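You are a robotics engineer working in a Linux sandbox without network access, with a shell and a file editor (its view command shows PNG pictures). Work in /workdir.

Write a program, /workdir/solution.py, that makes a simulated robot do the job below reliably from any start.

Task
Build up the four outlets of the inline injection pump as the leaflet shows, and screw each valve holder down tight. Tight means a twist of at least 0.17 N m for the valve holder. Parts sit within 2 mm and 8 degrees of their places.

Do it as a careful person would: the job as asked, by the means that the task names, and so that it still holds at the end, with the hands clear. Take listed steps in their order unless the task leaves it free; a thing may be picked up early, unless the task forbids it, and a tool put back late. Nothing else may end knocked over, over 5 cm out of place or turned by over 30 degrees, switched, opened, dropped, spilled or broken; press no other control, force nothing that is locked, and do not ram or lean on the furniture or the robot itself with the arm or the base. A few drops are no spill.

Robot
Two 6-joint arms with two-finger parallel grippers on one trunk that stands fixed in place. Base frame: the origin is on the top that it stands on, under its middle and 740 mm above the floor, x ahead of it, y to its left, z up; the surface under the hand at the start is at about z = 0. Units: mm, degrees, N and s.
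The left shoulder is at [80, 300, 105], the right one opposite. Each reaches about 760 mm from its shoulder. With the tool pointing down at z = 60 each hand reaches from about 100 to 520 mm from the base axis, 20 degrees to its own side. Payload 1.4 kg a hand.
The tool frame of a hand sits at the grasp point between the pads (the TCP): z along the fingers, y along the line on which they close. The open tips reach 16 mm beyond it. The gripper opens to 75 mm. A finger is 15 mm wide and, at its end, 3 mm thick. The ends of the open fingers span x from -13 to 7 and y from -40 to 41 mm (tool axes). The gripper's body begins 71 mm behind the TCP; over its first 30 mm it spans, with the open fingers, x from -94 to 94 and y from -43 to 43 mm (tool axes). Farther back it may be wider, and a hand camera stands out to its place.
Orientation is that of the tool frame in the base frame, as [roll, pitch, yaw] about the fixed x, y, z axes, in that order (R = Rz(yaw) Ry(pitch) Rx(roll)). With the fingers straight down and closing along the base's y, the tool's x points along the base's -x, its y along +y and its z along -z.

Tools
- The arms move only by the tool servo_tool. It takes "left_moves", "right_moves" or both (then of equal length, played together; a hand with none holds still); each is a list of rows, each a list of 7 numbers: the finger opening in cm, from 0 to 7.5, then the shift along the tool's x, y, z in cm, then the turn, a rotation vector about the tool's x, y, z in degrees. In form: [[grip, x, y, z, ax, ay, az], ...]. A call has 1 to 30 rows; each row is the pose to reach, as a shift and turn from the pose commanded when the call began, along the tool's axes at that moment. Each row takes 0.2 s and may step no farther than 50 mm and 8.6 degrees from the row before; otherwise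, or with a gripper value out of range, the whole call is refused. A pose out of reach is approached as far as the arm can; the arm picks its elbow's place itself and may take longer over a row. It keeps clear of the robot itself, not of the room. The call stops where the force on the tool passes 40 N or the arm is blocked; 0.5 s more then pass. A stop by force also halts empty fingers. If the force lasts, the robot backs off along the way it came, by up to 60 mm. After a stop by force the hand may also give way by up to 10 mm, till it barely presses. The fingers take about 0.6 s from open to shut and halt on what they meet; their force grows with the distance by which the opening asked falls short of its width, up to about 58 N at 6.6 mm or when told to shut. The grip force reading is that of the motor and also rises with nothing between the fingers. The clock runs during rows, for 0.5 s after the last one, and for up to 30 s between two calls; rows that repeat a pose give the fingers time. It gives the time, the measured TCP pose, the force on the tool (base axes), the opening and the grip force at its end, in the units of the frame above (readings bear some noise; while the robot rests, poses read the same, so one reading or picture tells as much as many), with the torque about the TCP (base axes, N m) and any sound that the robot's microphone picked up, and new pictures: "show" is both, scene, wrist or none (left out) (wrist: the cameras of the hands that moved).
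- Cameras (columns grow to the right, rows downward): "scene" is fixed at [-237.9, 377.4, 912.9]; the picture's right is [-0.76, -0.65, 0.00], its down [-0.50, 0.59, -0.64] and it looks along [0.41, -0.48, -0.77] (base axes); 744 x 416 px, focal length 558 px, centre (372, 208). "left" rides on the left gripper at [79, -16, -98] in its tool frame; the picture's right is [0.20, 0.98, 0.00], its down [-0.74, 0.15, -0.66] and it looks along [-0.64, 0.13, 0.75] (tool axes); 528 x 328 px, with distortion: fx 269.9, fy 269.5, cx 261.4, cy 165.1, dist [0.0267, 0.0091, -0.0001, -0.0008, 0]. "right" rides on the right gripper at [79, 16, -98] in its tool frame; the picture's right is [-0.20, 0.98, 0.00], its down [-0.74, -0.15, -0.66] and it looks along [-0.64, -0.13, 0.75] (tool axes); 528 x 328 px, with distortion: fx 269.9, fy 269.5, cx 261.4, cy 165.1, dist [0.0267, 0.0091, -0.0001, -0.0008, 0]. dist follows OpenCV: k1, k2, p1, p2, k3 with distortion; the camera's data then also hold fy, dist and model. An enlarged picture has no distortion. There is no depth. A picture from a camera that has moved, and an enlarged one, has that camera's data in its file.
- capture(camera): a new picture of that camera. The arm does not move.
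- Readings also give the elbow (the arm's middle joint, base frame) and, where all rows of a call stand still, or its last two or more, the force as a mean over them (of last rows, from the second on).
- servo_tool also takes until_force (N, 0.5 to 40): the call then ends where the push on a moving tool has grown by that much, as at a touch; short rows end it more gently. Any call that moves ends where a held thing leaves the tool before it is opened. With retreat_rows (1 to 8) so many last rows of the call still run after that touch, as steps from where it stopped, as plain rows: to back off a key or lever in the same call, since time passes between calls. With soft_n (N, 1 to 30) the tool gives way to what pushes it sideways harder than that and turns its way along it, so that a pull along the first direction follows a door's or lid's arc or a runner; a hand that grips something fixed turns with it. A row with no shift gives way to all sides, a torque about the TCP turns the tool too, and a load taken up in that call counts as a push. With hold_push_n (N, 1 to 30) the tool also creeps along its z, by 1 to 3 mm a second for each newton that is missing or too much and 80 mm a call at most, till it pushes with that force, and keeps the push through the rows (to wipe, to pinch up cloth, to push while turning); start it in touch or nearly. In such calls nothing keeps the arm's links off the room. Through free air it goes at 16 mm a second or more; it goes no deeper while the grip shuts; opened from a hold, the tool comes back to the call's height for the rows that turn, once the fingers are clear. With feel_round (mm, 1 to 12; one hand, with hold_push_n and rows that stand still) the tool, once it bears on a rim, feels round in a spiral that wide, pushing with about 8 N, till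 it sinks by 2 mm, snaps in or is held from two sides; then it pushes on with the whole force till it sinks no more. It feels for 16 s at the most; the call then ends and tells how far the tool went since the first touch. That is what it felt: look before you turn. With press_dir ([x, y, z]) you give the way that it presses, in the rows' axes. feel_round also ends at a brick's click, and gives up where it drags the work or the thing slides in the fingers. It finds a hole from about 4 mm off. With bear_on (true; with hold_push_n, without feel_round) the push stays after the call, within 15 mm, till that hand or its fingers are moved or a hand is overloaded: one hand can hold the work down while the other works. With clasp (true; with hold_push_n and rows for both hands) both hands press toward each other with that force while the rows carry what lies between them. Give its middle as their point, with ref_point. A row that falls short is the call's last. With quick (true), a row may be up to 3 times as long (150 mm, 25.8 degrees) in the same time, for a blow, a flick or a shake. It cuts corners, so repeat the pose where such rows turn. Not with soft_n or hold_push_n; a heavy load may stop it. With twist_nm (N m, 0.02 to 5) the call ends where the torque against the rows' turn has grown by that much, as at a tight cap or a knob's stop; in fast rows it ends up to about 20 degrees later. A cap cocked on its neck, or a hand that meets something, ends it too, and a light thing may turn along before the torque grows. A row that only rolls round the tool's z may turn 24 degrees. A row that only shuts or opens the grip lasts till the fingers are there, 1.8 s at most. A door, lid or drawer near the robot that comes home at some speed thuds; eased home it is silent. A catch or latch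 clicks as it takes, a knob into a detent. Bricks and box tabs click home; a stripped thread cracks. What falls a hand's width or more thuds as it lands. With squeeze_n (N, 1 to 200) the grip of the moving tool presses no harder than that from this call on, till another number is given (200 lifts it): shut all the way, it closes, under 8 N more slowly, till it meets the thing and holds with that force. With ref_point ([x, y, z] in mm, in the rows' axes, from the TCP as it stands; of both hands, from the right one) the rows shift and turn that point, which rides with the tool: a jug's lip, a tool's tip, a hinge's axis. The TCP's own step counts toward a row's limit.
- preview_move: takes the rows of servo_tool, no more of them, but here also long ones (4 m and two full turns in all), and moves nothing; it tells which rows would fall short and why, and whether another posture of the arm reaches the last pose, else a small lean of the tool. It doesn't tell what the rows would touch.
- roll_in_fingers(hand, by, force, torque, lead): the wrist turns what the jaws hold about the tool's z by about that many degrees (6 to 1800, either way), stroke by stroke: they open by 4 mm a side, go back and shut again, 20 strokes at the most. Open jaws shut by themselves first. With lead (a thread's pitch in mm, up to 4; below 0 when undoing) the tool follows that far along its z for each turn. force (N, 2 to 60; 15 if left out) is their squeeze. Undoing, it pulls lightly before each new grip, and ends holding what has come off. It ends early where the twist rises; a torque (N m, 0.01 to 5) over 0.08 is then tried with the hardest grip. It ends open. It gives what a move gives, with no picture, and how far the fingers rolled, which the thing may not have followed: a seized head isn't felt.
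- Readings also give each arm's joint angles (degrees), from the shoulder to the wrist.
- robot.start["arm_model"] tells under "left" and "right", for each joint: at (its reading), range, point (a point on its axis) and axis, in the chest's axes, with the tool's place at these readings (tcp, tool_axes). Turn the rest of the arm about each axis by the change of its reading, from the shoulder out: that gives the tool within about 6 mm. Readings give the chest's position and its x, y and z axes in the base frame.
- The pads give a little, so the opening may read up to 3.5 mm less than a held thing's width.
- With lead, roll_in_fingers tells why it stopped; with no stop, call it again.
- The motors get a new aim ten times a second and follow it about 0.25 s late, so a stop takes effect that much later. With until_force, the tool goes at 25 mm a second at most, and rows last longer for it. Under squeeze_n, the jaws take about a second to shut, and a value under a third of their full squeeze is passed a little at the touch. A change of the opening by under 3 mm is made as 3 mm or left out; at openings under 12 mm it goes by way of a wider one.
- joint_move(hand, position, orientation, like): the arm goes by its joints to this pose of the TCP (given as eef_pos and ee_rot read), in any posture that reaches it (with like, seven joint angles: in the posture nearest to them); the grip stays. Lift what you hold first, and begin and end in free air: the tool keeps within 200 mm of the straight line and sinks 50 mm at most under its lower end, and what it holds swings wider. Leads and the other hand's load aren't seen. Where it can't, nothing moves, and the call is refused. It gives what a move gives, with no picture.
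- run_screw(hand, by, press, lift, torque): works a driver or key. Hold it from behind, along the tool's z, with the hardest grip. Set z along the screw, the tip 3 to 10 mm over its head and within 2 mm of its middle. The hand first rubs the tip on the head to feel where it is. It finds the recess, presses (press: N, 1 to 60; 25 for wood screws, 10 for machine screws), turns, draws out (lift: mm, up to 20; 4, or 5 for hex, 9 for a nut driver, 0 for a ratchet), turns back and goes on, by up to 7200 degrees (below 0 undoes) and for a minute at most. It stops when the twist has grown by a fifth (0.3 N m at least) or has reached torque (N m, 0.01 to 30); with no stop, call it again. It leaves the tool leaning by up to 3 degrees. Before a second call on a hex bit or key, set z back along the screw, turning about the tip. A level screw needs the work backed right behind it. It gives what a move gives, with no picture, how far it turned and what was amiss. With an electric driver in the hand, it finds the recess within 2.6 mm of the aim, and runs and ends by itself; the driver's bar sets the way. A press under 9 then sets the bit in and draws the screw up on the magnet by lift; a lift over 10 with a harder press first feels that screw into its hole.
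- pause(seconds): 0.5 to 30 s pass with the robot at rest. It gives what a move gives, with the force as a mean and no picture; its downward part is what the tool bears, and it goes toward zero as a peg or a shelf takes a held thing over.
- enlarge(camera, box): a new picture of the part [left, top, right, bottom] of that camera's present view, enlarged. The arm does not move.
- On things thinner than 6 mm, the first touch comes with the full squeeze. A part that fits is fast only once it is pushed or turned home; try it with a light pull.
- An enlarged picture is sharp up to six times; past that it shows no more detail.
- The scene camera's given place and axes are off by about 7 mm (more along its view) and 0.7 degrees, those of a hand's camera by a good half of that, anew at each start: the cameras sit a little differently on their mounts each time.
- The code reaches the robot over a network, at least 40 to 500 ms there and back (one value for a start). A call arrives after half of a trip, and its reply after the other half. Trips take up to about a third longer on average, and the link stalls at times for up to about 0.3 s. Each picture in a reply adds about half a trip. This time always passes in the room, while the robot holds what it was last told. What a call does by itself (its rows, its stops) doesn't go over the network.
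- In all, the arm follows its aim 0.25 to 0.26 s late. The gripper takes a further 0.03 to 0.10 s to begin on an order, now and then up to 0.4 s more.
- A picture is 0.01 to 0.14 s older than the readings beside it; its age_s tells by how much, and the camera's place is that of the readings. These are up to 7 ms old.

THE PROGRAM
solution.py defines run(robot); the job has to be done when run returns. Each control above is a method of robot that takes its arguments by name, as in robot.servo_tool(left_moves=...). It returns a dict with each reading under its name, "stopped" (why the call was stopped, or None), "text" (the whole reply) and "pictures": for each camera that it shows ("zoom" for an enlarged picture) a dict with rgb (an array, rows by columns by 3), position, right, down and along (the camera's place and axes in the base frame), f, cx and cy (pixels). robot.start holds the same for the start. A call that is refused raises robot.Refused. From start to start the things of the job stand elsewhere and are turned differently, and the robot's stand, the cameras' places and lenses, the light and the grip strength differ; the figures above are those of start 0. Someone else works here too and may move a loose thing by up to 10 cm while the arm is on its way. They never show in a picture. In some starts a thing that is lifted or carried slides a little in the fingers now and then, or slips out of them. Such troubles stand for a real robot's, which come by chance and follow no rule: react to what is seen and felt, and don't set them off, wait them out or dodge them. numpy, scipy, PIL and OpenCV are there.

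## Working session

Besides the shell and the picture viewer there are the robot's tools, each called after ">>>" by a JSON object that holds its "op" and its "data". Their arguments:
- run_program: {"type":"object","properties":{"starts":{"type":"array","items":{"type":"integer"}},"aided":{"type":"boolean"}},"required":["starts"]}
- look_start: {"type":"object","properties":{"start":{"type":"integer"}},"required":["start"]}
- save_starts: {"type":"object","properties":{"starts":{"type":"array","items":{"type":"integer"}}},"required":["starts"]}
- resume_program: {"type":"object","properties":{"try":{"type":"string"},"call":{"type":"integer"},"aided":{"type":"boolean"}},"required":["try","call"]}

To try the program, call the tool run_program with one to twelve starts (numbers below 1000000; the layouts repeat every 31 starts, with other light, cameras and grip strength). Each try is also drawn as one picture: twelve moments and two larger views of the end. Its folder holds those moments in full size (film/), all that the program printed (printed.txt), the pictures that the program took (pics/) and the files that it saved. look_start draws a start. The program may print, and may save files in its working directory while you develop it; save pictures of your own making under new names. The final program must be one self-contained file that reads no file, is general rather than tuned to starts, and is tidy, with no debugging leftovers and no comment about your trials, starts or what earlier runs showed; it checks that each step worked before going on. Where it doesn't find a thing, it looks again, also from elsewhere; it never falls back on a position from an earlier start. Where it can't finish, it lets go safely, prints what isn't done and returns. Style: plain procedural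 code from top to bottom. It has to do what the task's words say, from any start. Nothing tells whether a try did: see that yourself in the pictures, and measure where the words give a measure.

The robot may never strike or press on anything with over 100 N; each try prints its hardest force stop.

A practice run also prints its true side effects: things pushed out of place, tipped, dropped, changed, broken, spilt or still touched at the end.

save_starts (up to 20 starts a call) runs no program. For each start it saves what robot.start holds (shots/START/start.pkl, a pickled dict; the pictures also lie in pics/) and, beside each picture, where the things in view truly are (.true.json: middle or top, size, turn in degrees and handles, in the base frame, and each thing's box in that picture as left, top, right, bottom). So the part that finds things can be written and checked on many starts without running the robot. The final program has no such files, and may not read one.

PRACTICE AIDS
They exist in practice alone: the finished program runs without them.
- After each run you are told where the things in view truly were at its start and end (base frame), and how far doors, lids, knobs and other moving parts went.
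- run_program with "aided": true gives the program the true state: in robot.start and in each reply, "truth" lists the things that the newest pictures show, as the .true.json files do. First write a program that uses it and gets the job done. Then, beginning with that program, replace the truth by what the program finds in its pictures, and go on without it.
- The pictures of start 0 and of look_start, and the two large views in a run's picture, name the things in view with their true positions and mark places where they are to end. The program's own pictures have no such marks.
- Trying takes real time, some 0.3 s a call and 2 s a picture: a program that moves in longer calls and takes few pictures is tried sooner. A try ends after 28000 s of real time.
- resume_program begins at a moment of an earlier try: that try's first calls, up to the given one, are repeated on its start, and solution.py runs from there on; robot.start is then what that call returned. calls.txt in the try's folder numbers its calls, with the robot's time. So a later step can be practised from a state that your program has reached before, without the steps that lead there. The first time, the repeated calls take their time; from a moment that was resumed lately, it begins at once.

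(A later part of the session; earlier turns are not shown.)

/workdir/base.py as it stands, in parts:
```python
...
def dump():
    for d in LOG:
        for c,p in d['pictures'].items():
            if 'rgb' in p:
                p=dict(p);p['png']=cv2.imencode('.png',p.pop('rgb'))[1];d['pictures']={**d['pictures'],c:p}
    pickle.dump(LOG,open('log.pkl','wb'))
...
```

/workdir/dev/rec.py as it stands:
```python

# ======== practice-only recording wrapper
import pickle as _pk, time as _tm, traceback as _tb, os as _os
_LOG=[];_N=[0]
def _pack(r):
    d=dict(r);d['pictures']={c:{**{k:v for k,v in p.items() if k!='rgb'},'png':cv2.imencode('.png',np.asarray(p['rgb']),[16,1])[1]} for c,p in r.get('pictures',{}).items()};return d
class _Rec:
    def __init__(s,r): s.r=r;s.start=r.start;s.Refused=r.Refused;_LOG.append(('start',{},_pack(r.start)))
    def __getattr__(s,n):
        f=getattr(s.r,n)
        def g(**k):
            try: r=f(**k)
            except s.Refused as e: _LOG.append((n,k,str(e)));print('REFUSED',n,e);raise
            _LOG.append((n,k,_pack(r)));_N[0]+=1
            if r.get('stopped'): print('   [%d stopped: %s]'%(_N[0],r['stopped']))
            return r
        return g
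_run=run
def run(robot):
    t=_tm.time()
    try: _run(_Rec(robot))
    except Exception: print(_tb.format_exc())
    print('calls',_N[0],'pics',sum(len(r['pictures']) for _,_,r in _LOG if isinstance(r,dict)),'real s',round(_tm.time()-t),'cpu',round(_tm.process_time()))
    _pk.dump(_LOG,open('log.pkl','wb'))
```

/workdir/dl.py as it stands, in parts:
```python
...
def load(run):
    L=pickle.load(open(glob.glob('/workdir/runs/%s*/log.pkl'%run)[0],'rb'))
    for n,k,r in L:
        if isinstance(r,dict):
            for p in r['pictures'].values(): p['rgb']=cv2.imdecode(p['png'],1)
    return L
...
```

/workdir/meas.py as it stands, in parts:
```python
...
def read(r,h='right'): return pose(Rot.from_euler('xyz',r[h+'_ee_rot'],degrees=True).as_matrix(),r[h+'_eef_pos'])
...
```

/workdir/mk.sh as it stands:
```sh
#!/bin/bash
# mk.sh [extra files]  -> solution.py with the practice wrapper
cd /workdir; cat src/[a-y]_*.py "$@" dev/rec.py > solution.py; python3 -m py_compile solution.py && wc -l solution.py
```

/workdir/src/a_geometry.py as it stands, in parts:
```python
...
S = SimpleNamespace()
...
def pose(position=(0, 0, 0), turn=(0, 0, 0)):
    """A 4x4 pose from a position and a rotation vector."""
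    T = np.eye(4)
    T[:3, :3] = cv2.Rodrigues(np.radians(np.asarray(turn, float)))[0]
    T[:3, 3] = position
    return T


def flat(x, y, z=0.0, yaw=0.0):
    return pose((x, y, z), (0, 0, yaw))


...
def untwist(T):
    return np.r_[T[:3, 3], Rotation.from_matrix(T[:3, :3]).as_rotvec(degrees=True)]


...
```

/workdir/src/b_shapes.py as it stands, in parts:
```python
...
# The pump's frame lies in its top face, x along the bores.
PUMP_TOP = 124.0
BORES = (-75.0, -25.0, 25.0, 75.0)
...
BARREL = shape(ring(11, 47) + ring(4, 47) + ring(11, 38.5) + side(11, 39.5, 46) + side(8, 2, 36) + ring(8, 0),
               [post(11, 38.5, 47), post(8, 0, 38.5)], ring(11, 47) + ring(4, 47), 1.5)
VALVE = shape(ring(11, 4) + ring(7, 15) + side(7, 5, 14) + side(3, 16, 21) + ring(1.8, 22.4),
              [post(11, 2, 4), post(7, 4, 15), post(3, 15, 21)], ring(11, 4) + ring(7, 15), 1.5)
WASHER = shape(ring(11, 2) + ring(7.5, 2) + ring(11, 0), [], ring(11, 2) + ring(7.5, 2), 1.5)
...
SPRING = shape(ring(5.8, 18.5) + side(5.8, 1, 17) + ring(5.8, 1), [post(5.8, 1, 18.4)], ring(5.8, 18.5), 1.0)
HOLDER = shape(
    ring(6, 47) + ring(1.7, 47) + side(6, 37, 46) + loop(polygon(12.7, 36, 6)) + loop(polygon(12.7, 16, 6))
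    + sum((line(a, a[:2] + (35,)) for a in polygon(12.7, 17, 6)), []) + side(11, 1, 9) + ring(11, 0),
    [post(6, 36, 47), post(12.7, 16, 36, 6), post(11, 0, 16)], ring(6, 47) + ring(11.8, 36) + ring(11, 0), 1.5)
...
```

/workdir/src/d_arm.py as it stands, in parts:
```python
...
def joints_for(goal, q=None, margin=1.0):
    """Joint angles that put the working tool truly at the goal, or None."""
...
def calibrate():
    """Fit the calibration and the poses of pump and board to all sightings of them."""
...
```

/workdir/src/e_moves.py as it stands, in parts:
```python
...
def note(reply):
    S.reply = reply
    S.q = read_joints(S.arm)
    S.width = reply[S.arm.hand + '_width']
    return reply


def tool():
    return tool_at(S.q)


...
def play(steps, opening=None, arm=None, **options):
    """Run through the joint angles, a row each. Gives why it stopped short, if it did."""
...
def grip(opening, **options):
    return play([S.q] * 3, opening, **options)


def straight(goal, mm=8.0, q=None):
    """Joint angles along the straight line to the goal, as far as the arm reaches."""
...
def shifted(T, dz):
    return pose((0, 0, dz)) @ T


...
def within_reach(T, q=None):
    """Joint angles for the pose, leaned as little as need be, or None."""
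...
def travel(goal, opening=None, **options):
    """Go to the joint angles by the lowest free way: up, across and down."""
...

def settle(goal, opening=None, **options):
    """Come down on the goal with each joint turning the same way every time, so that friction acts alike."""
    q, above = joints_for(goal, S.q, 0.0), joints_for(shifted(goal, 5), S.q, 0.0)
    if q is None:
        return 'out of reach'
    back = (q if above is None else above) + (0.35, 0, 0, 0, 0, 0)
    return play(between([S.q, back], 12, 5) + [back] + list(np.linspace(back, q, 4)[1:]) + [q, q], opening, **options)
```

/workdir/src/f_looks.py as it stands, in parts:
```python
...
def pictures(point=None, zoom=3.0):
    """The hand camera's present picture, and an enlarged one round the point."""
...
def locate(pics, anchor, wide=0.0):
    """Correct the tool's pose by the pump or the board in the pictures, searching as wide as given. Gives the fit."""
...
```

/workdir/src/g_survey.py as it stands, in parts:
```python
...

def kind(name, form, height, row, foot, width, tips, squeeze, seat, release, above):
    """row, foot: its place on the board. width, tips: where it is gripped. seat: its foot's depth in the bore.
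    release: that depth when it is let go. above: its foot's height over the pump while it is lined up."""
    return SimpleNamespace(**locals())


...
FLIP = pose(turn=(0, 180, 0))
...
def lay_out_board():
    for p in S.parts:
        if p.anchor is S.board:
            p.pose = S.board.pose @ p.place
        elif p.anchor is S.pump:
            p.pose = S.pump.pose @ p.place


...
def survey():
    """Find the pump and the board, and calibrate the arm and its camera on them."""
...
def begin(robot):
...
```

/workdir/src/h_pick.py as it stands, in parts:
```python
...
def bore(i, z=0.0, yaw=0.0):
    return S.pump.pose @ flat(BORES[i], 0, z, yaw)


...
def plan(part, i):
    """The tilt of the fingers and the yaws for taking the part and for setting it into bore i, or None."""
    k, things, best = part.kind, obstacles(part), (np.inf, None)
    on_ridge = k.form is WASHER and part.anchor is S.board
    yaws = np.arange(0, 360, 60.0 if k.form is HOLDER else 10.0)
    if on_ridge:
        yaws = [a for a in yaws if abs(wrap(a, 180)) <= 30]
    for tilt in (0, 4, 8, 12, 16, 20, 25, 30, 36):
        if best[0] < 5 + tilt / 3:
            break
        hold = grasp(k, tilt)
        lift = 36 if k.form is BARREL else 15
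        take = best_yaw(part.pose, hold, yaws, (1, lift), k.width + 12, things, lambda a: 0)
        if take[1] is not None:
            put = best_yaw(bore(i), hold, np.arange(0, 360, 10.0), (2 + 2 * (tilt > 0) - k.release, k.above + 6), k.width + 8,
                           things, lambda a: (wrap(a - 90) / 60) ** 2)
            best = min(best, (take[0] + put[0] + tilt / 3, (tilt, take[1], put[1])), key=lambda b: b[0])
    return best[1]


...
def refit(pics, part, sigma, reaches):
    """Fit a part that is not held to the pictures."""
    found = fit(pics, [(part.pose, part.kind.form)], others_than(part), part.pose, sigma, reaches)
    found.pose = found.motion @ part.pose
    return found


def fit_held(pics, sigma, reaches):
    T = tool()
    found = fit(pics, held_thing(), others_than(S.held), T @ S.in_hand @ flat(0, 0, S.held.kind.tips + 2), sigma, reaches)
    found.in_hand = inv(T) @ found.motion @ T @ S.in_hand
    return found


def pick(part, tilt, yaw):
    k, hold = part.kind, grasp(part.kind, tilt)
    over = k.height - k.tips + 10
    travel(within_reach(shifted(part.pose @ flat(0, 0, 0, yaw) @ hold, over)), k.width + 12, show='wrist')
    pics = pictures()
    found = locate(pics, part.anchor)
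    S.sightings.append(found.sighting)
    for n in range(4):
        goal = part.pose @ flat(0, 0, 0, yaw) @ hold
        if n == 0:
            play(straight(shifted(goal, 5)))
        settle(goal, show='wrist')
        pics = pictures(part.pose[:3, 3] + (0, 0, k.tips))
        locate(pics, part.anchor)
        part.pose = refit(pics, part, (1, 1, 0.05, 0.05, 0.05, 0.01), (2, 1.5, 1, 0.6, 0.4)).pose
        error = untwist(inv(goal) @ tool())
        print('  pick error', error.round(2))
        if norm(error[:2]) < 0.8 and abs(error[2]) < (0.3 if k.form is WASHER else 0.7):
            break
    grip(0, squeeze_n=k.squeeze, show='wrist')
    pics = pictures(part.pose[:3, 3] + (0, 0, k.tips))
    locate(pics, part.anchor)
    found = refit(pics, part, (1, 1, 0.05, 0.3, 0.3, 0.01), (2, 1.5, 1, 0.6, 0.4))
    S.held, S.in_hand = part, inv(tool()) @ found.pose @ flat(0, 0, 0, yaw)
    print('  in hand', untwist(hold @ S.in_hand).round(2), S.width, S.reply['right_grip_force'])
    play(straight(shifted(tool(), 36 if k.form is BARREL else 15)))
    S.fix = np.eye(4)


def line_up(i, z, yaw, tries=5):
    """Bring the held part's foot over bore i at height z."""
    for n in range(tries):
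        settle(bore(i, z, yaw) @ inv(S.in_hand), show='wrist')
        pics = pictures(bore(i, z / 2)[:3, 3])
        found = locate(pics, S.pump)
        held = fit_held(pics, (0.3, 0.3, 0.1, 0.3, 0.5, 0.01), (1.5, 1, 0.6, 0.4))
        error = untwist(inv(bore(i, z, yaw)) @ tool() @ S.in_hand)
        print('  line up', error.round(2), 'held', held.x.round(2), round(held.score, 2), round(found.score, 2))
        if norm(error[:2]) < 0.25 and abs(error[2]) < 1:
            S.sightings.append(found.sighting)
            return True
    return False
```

View /tmp/m1.png

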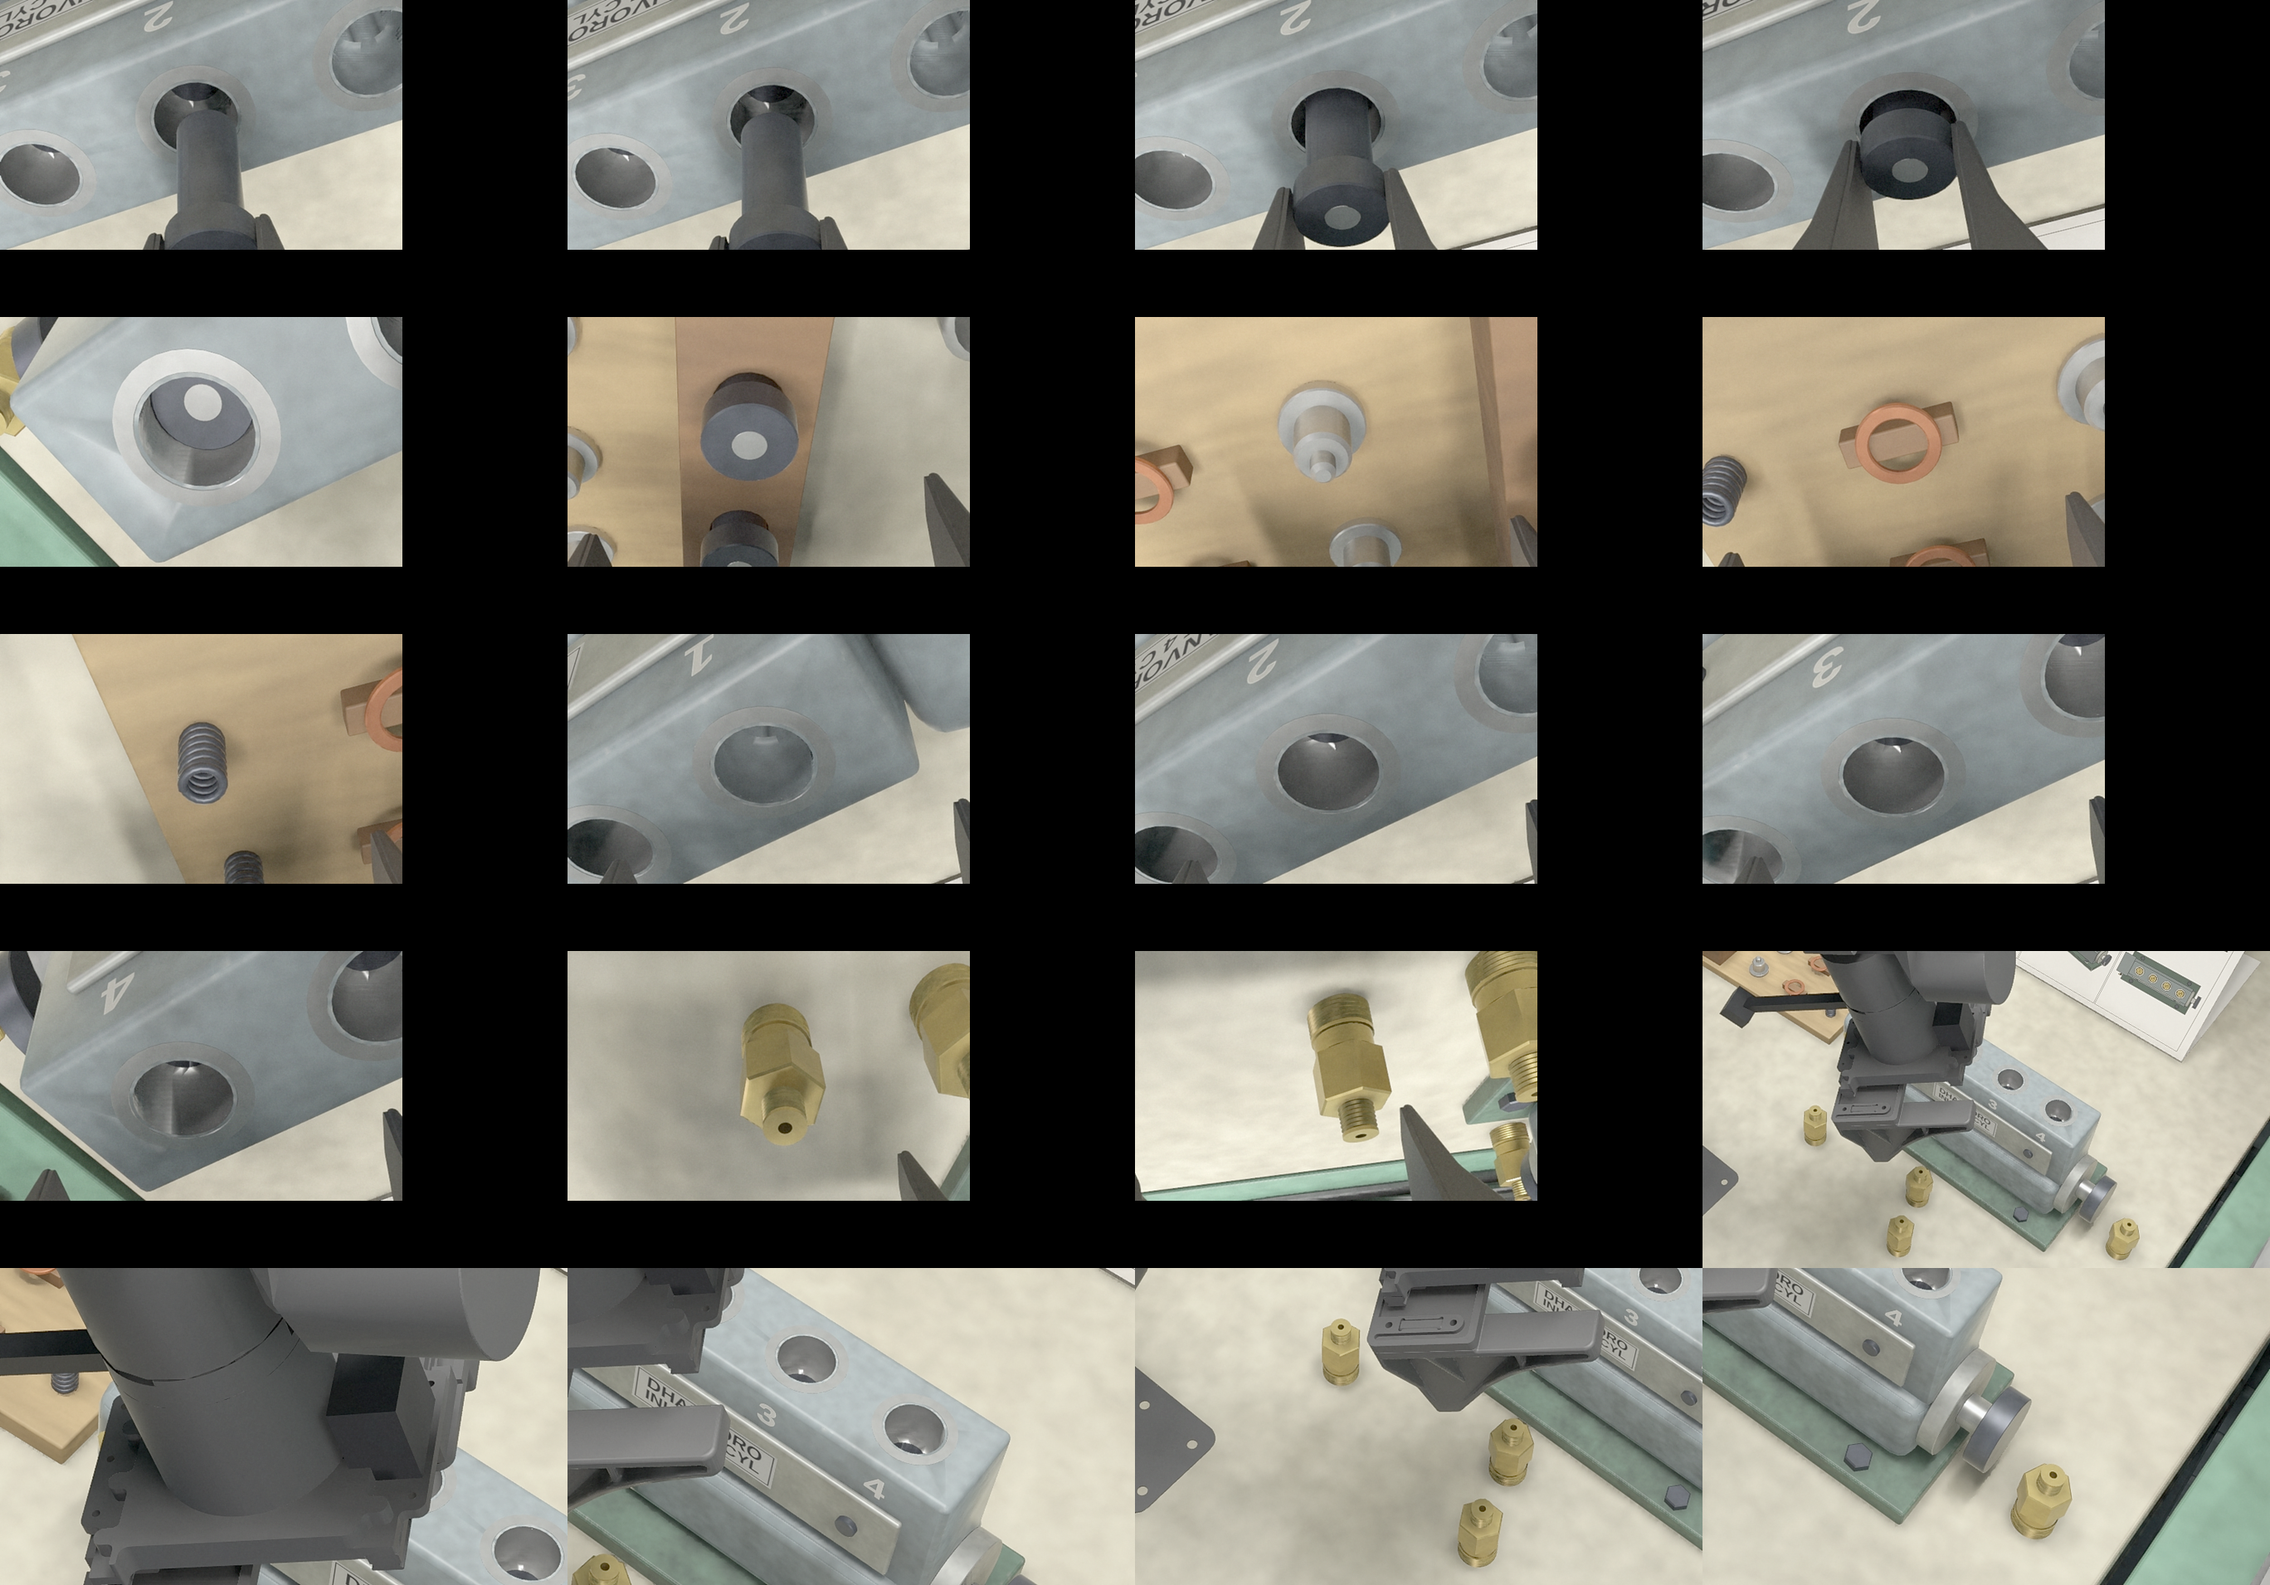

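```bash
cd /workdir && python3 - <<'E'
import re
s=open('src/b_shapes.py').read();s=s.replace('PUMP_TOP = 124.0','PUMP_TOP = 125.5');open('src/b_shapes.py','w').write(s)
s=open('src/g_survey.py').read()
a=s.index('def kind(');b=s.index('FLIP =')
s=s[:a]+'''def kind(name, form, height, row, foot, width, tips, seat, gates, release):
    """row, foot: its place on the board. width, tips: where it is gripped. The rest are heights of its foot over the
    pump: when seated, where it may catch on the way, and when it is let go."""
    return SimpleNamespace(**locals())


KINDS = [kind('pump barrel', BARREL, 47, -78, 12, 22, 38, -60, (0, -21.5), -37),
         kind('delivery valve', VALVE, 22.4, -22, 12, 14, 7, -13, (0,), -6),
         kind('copper washer', WASHER, 2, 30, 20, 22, -0.3, -9, (9.5, 2), 0.3),
         kind('valve spring', SPRING, 19, 80, 12, 11.5, 8, 2, (9.5,), 2.5),
         kind('valve holder', HOLDER, 47, None, 0, 22, 22, -7, (21, 2), -1)]
SQUEEZE = 35
'''+s[b:]
open('src/g_survey.py','w').write(s)
s=open('src/h_pick.py').read()
s=s.replace("(2 + 2 * (tilt > 0) - k.release, k.above + 6)","(2 + tilt / 6 + k.release, k.gates[0] + 7)").replace("squeeze_n=k.squeeze","squeeze_n=SQUEEZE")
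s=s[:s.index('def line_up')]
open('src/h_pick.py','w').write(s)
s=open('src/e_moves.py').read()
a=s.index('def settle(')
s=s[:a]+'''def settle(goal, opening=None, **options):
    """Go to a goal nearby and rock the joints about it ever less, so that friction leaves them on it."""
    q = joints_for(goal, S.q, 0.0)
    if q is None:
        return 'out of reach'
    rocking = [q + share * (-1) ** k * np.array([0.5, 0.4, -0.8, 0.6, 0.8, 0.8]) for k, share in enumerate((1, 0.8, 0.6, 0.4, 0.2))]
    return play(straight(goal, 6)[:-1] + rocking + [q], opening, **options)


'''
open('src/e_moves.py','w').write(s)
E
cat >> dev/rec.py <<'E'
class _P(_pk.Pickler):
    def persistent_id(s,o):
        if o is getattr(S,'robot',None): return 'robot'
        if isinstance(o,SimpleNamespace):
            for n in('PUMP','BOARD','BARREL','VALVE','WASHER','SPRING','HOLDER'):
                if o is globals()[n]: return n
            for i,k in enumerate(KINDS):
                if o is k: return 'K%d'%i
class _U(_pk.Unpickler):
    def persistent_load(s,n): return None if n=='robot' else KINDS[int(n[1])] if n[0]=='K' else globals()[n]
def _save(name):
    _P(open('ck_%s.pkl'%name,'wb')).dump({**vars(S),'reply':None,'_n':_N[0]});print('CHECKPOINT',name,_N[0])
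def _restore(robot,run,name):
    import glob
    d=_U(open(glob.glob('/workdir/runs/%s*/ck_%s.pkl'%(run,name))[0],'rb')).load();vars(S).update(d);S.robot=robot;note(robot.start)
E
cat > dev/x1.py <<'E'
def lower(i,b):
    k=S.held.kind
    def look(z):
        pics=pictures(bore(i,max(z,0)+k.tips*.4)[:3,3],2.6);f=locate(pics,S.pump);h=fit_held(pics,(1,.3,.5,.5,1,.01),(2,1.5,1,.6))
        e=untwist(inv(bore(i,z,b))@tool()@S.in_hand)
        print('  %d z %.1f err'%(_N[0],z),e.round(1),'held',h.x.round(1),round(h.score,2),round(f.score,2),S.reply['right_force'],S.width);return e
    at=lambda z:bore(i,z,b)@inv(S.in_hand)
    for g in k.gates:
        settle(at(g+2.5),show='wrist');look(g+2.5)
        z=max(g-4,k.release)
        for n in range(5):
            play(straight(at(g+1.5),4)+straight(at(z),1.5,joints_for(at(g+1.5),S.q,0))+[joints_for(at(z),S.q,0)],show='wrist')
            if S.width<k.width-4: return False
            if look(z)[2]<1.2: break
            play(straight(shifted(tool(),g+2.5-z)))
    if z>k.release: play(straight(at(k.release),3),show='wrist');look(k.release)
    return True
def stage(k):
    for i in range(4):
      for attempt in range(2):
        part=[p for p in S.parts if p.kind is k and p.anchor is S.board][0]
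        tilt,a,b=plan(part,i);print(k.name,i,tilt,a,b,_N)
        pick(part,tilt,a)
        if S.width>k.width-2: travel(within_reach(bore(i,k.gates[0]+7,b)@inv(S.in_hand)),show='wrist')
        ok=S.width>k.width-2
        if ok: locate(pictures(),S.pump);ok=lower(i,b)
        if ok: break
        print('LOST',_N);S.held=None;grip(k.width+12,squeeze_n=200)
        if tool()[2,3]>120: part.anchor=S.pump;part.place=flat(BORES[i],0,k.seat);lay_out_board();break
      if ok:
        grip(k.width+7,squeeze_n=200)
        S.held=None;part.anchor=S.pump;part.place=flat(BORES[i],0,k.seat)
        calibrate();lay_out_board()
        play(straight(shifted(tool(),k.height-k.tips+12 if k.form is SPRING else 15)))
        travel(within_reach(bore(i,38,b)@pose((35,0,0))@FLIP),show='wrist');pics=pictures(bore(i)[:3,3],4);locate(pics,S.pump)
        f=refit(pics,part,(.5,.5,2,1,1,.01),(3,2,1,.6));print('  seated',_N,f.x.round(1),round(f.score,2),f.count)
def run(robot):
    begin(robot)
    print(survey(),S.cal.round(2),untwist(S.pump.pose).round(1),untwist(S.board.pose).round(1))
    for n,k in enumerate(KINDS[:4]):
        stage(k);_save(str(n))
E
./mk.sh dev/x1.py
```

```text
1017 solution.py
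```

>>> {"op": "run_program", "data": {"starts": [2]}}

```text
start 2: the program ran to its end; ended at 694 s after 417 calls; force stops 0; side effects: none; picture: runs/010_start2/film.png
truly, at the start (base frame, mm): delivery valve middle [252.0, -230.0, 23.0], turned -95.0 degrees; copper washer middle [247.0, -282.0, 21.0], turned -95.0 degrees; valve spring middle [242.0, -331.0, 22.0], turned -95.0 degrees; pump barrel middle [302.0, -178.0, 36.0], turned -95.0 degrees; delivery valve middle [297.0, -234.0, 23.0], turned -95.0 degrees; copper washer middle [292.0, -286.0, 21.0], turned -95.0 degrees; valve spring middle [287.0, -336.0, 22.0], turned -95.0 degrees; pump barrel middle [347.0, -183.0, 36.0], turned -95.0 degrees; delivery valve middle [342.0, -238.0, 23.0], turned -95.0 degrees; copper washer middle [337.0, -290.0, 21.0], turned -95.0 degrees; valve spring middle [332.0, -340.0, 22.0], turned -95.0 degrees; pump barrel middle [392.0, -187.0, 36.0], turned -95.0 degrees; delivery valve middle [387.0, -243.0, 23.0], turned -95.0 degrees; copper washer middle [382.0, -294.0, 21.0], turned -95.0 degrees; valve spring middle [377.0, -344.0, 22.0], turned -95.0 degrees; valve holder middle [179.0, -470.0, 24.0], turned -85.0 degrees
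truly, at the end (base frame, mm): delivery valve middle [275.0, -614.0, 124.0], turned 78.0 degrees; copper washer middle [275.0, -614.0, 118.0], turned 47.0 degrees; valve spring middle [275.0, -614.0, 138.0], turned -179.0 degrees; delivery valve middle [275.0, -565.0, 124.0], turned 101.0 degrees; copper washer middle [275.0, -564.0, 118.0], turned 62.0 degrees; valve spring middle [276.0, -564.0, 138.0], turned 120.0 degrees; delivery valve middle [275.0, -515.0, 124.0], turned 99.0 degrees; copper washer middle [275.0, -515.0, 118.0], turned 61.0 degrees; valve spring middle [276.0, -514.0, 138.0], turned 120.0 degrees; delivery valve middle [276.0, -465.0, 124.0], turned 53.0 degrees; copper washer middle [276.0, -465.0, 118.0], turned 52.0 degrees; valve spring middle [275.0, -464.0, 138.0], turned -161.0 degrees; valve holder middle [179.0, -470.0, 24.0], turned -85.0 degrees; valve holder middle [140.0, -514.0, 24.0], turned -98.0 degrees; valve holder middle [139.0, -559.0, 24.0], turned -104.0 degrees; valve holder middle [184.0, -653.0, 24.0], turned -89.0 degrees
0.02 -0.11  0.07]
  pick error [-0.51 -0.2  -0.62  0.09 -0.15 -0.19]
  in hand [-0.81 -0.11 -0.45  0.05  0.01 -0.41] 10.9 27.8
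  343 z 12.0 err [-0.7 -0.2  1.3 -0.4 -0.  -0.3] held [ 0.5  0.1 -0.5 -0.2  1.7  0. ] 0.55 0.92 [0.2, 0.8, -1.1] 10.9
  345 z 5.5 err [ 0.4 -0.2 -0.2 -0.1  0.1 -0.1] held [ 0.4  0.1 -0.4 -0.1  1.7  0. ] 0.58 0.81 [0.1, -1.5, 0.3] 10.6
  347 z 2.5 err [-0.1 -0.3  0.2  0.  -0.2 -0.1] held [-0.3  0.3 -0.1 -0.1  3.1  0. ] 0.73 0.91 [-0.3, 1.4, -1.3] 10.6
  seated [351] [ 0.4  0.1 -0.3 -0.3  0.  -0. ] 0.71 150
valve spring 1 0 90.0 120.0 [351]
  pick error [-0.89  1.31  0.19 -0.29  0.41  0.04]
  pick error [ 0.18 -0.29  0.48  0.05  0.27 -0.02]
  in hand [ 0.19  0.33  1.37 -0.04 -0.09 -0.05] 10.9 35.4
  363 z 12.0 err [-0.3 -0.   0.4 -0.2 -0.1 -0. ] held [ 0.5 -0.1 -0.5 -0.3  1.7 -0. ] 0.57 0.88 [-0.1, 0.0, -0.2] 10.9
  365 z 5.5 err [-0.2 -0.4 -0.5 -0.1 -0.1 -0.1] held [ 0.2  0.1 -0.5 -0.4  2.3  0. ] 0.48 0.87 [0.4, -1.0, 2.1] 10.9
  367 z 2.5 err [-0.1  0.2  0.4 -0.  -0.1 -0. ] held [-0.1 -0.1 -0.2 -0.6  3.6 -0. ] 0.64 0.87 [-0.5, 0.0, 0.4] 10.9
  seated [371] [ 0.5 -0.2 -1.6 -1.9 -0.7 -0. ] 0.67 112
valve spring 2 0 90.0 120.0 [371]
  pick error [-0.85 -0.03 -0.09 -0.19  0.3  -0.25]
  pick error [-0.09 -0.21  0.38  0.06  0.23  0.12]
  in hand [ 0.29  0.37  1.16 -0.13 -0.08  0.07] 10.9 35.4
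  385 z 12.0 err [-0.7  0.3 -2.  -0.5 -0.1 -0.1] held [ 0.4  0.1 -0.5 -0.8  0.8 -0. ] 0.45 0.86 [0.6, -0.2, 1.2] 10.9
  387 z 5.5 err [-0.4 -0.2 -1.1 -0.2 -0.1 -0.1] held [ 0.1  0.2 -0.4 -0.3  2.5  0. ] 0.47 0.86 [0.5, -0.9, 0.8] 10.9
  389 z 2.5 err [-0.3 -0.1  0.1  0.4 -0.   0.2] held [-0.1  0.2 -0.1 -0.5  2.2  0. ] 0.57 0.86 [0.5, -1.9, 1.9] 10.9
  seated [393] [ 0.9  0.3 -2.3 -2.5 -1.5  0. ] 0.7 110
valve spring 3 0 30.0 130.0 [393]
  pick error [-0.95  1.    0.36  0.22 -0.01  0.08]
  pick error [-0.22 -1.22  1.28  0.16  0.06  0.21]
  pick error [-1.54  0.44 -0.76 -0.06 -0.18  0.1 ]
  pick error [ 1.31 -0.51  1.22  0.19  0.29 -0.07]
  in hand [ 2.98 -0.29  0.06  0.54 -0.21 -0.09] 10.6 29.3
  409 z 12.0 err [ 0.3 -0.6 -0.3 -0.1  0.1 -0.2] held [ 0.2  0.  -0.2  0.2  1.5  0. ] 0.57 0.82 [0.8, -0.1, 0.0] 10.6
  411 z 5.5 err [ 0.4 -0.6  0.4 -0.   0.1  0. ] held [ 0.1 -0.1 -0.2  0.1  1.5  0. ] 0.47 0.83 [-1.3, -0.2, 1.9] 10.6
  413 z 2.5 err [ 0.6 -0.1  0.6 -0.1 -0.1  0. ] held [-0.2  0.   0.1  0.4  1.7  0. ] 0.46 0.86 [-0.5, -0.4, 0.5] 10.6
  seated [417] [ 0.6  0.2 -0.9 -1.9 -1.4  0. ] 0.69 146
CHECKPOINT 3 417
calls 417 pics 333 real s 654 cpu 67
```

```bash
cd /workdir && ls && wc -l src/*.py dev/*.py && cat mk.sh
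```

```text
__pycache__
base.py
dev
dl.py
errm.py
kin.py
ld.py
meas.py
mk.sh
mont.py
old
pics
pump_fit.pkl
runs
shots
show_truth.py
solution.py
src
start0
t1.py
t2.py
t3.py
t4.py
topview.py
tray_fit.pkl
   70 src/a_geometry.py
  151 src/b_shapes.py
  165 src/c_vision.py
  104 src/d_arm.py
  167 src/e_moves.py
   87 src/f_looks.py
   97 src/g_survey.py
   96 src/h_pick.py
   39 dev/rec.py
   41 dev/x1.py
   18 dev/x2.py
 1035 total
#!/bin/bash
# mk.sh [extra files]  -> solution.py with the practice wrapper
cd /workdir; cat src/[a-y]_*.py "$@" dev/rec.py > solution.py; python3 -m py_compile solution.py && wc -l solution.py
```

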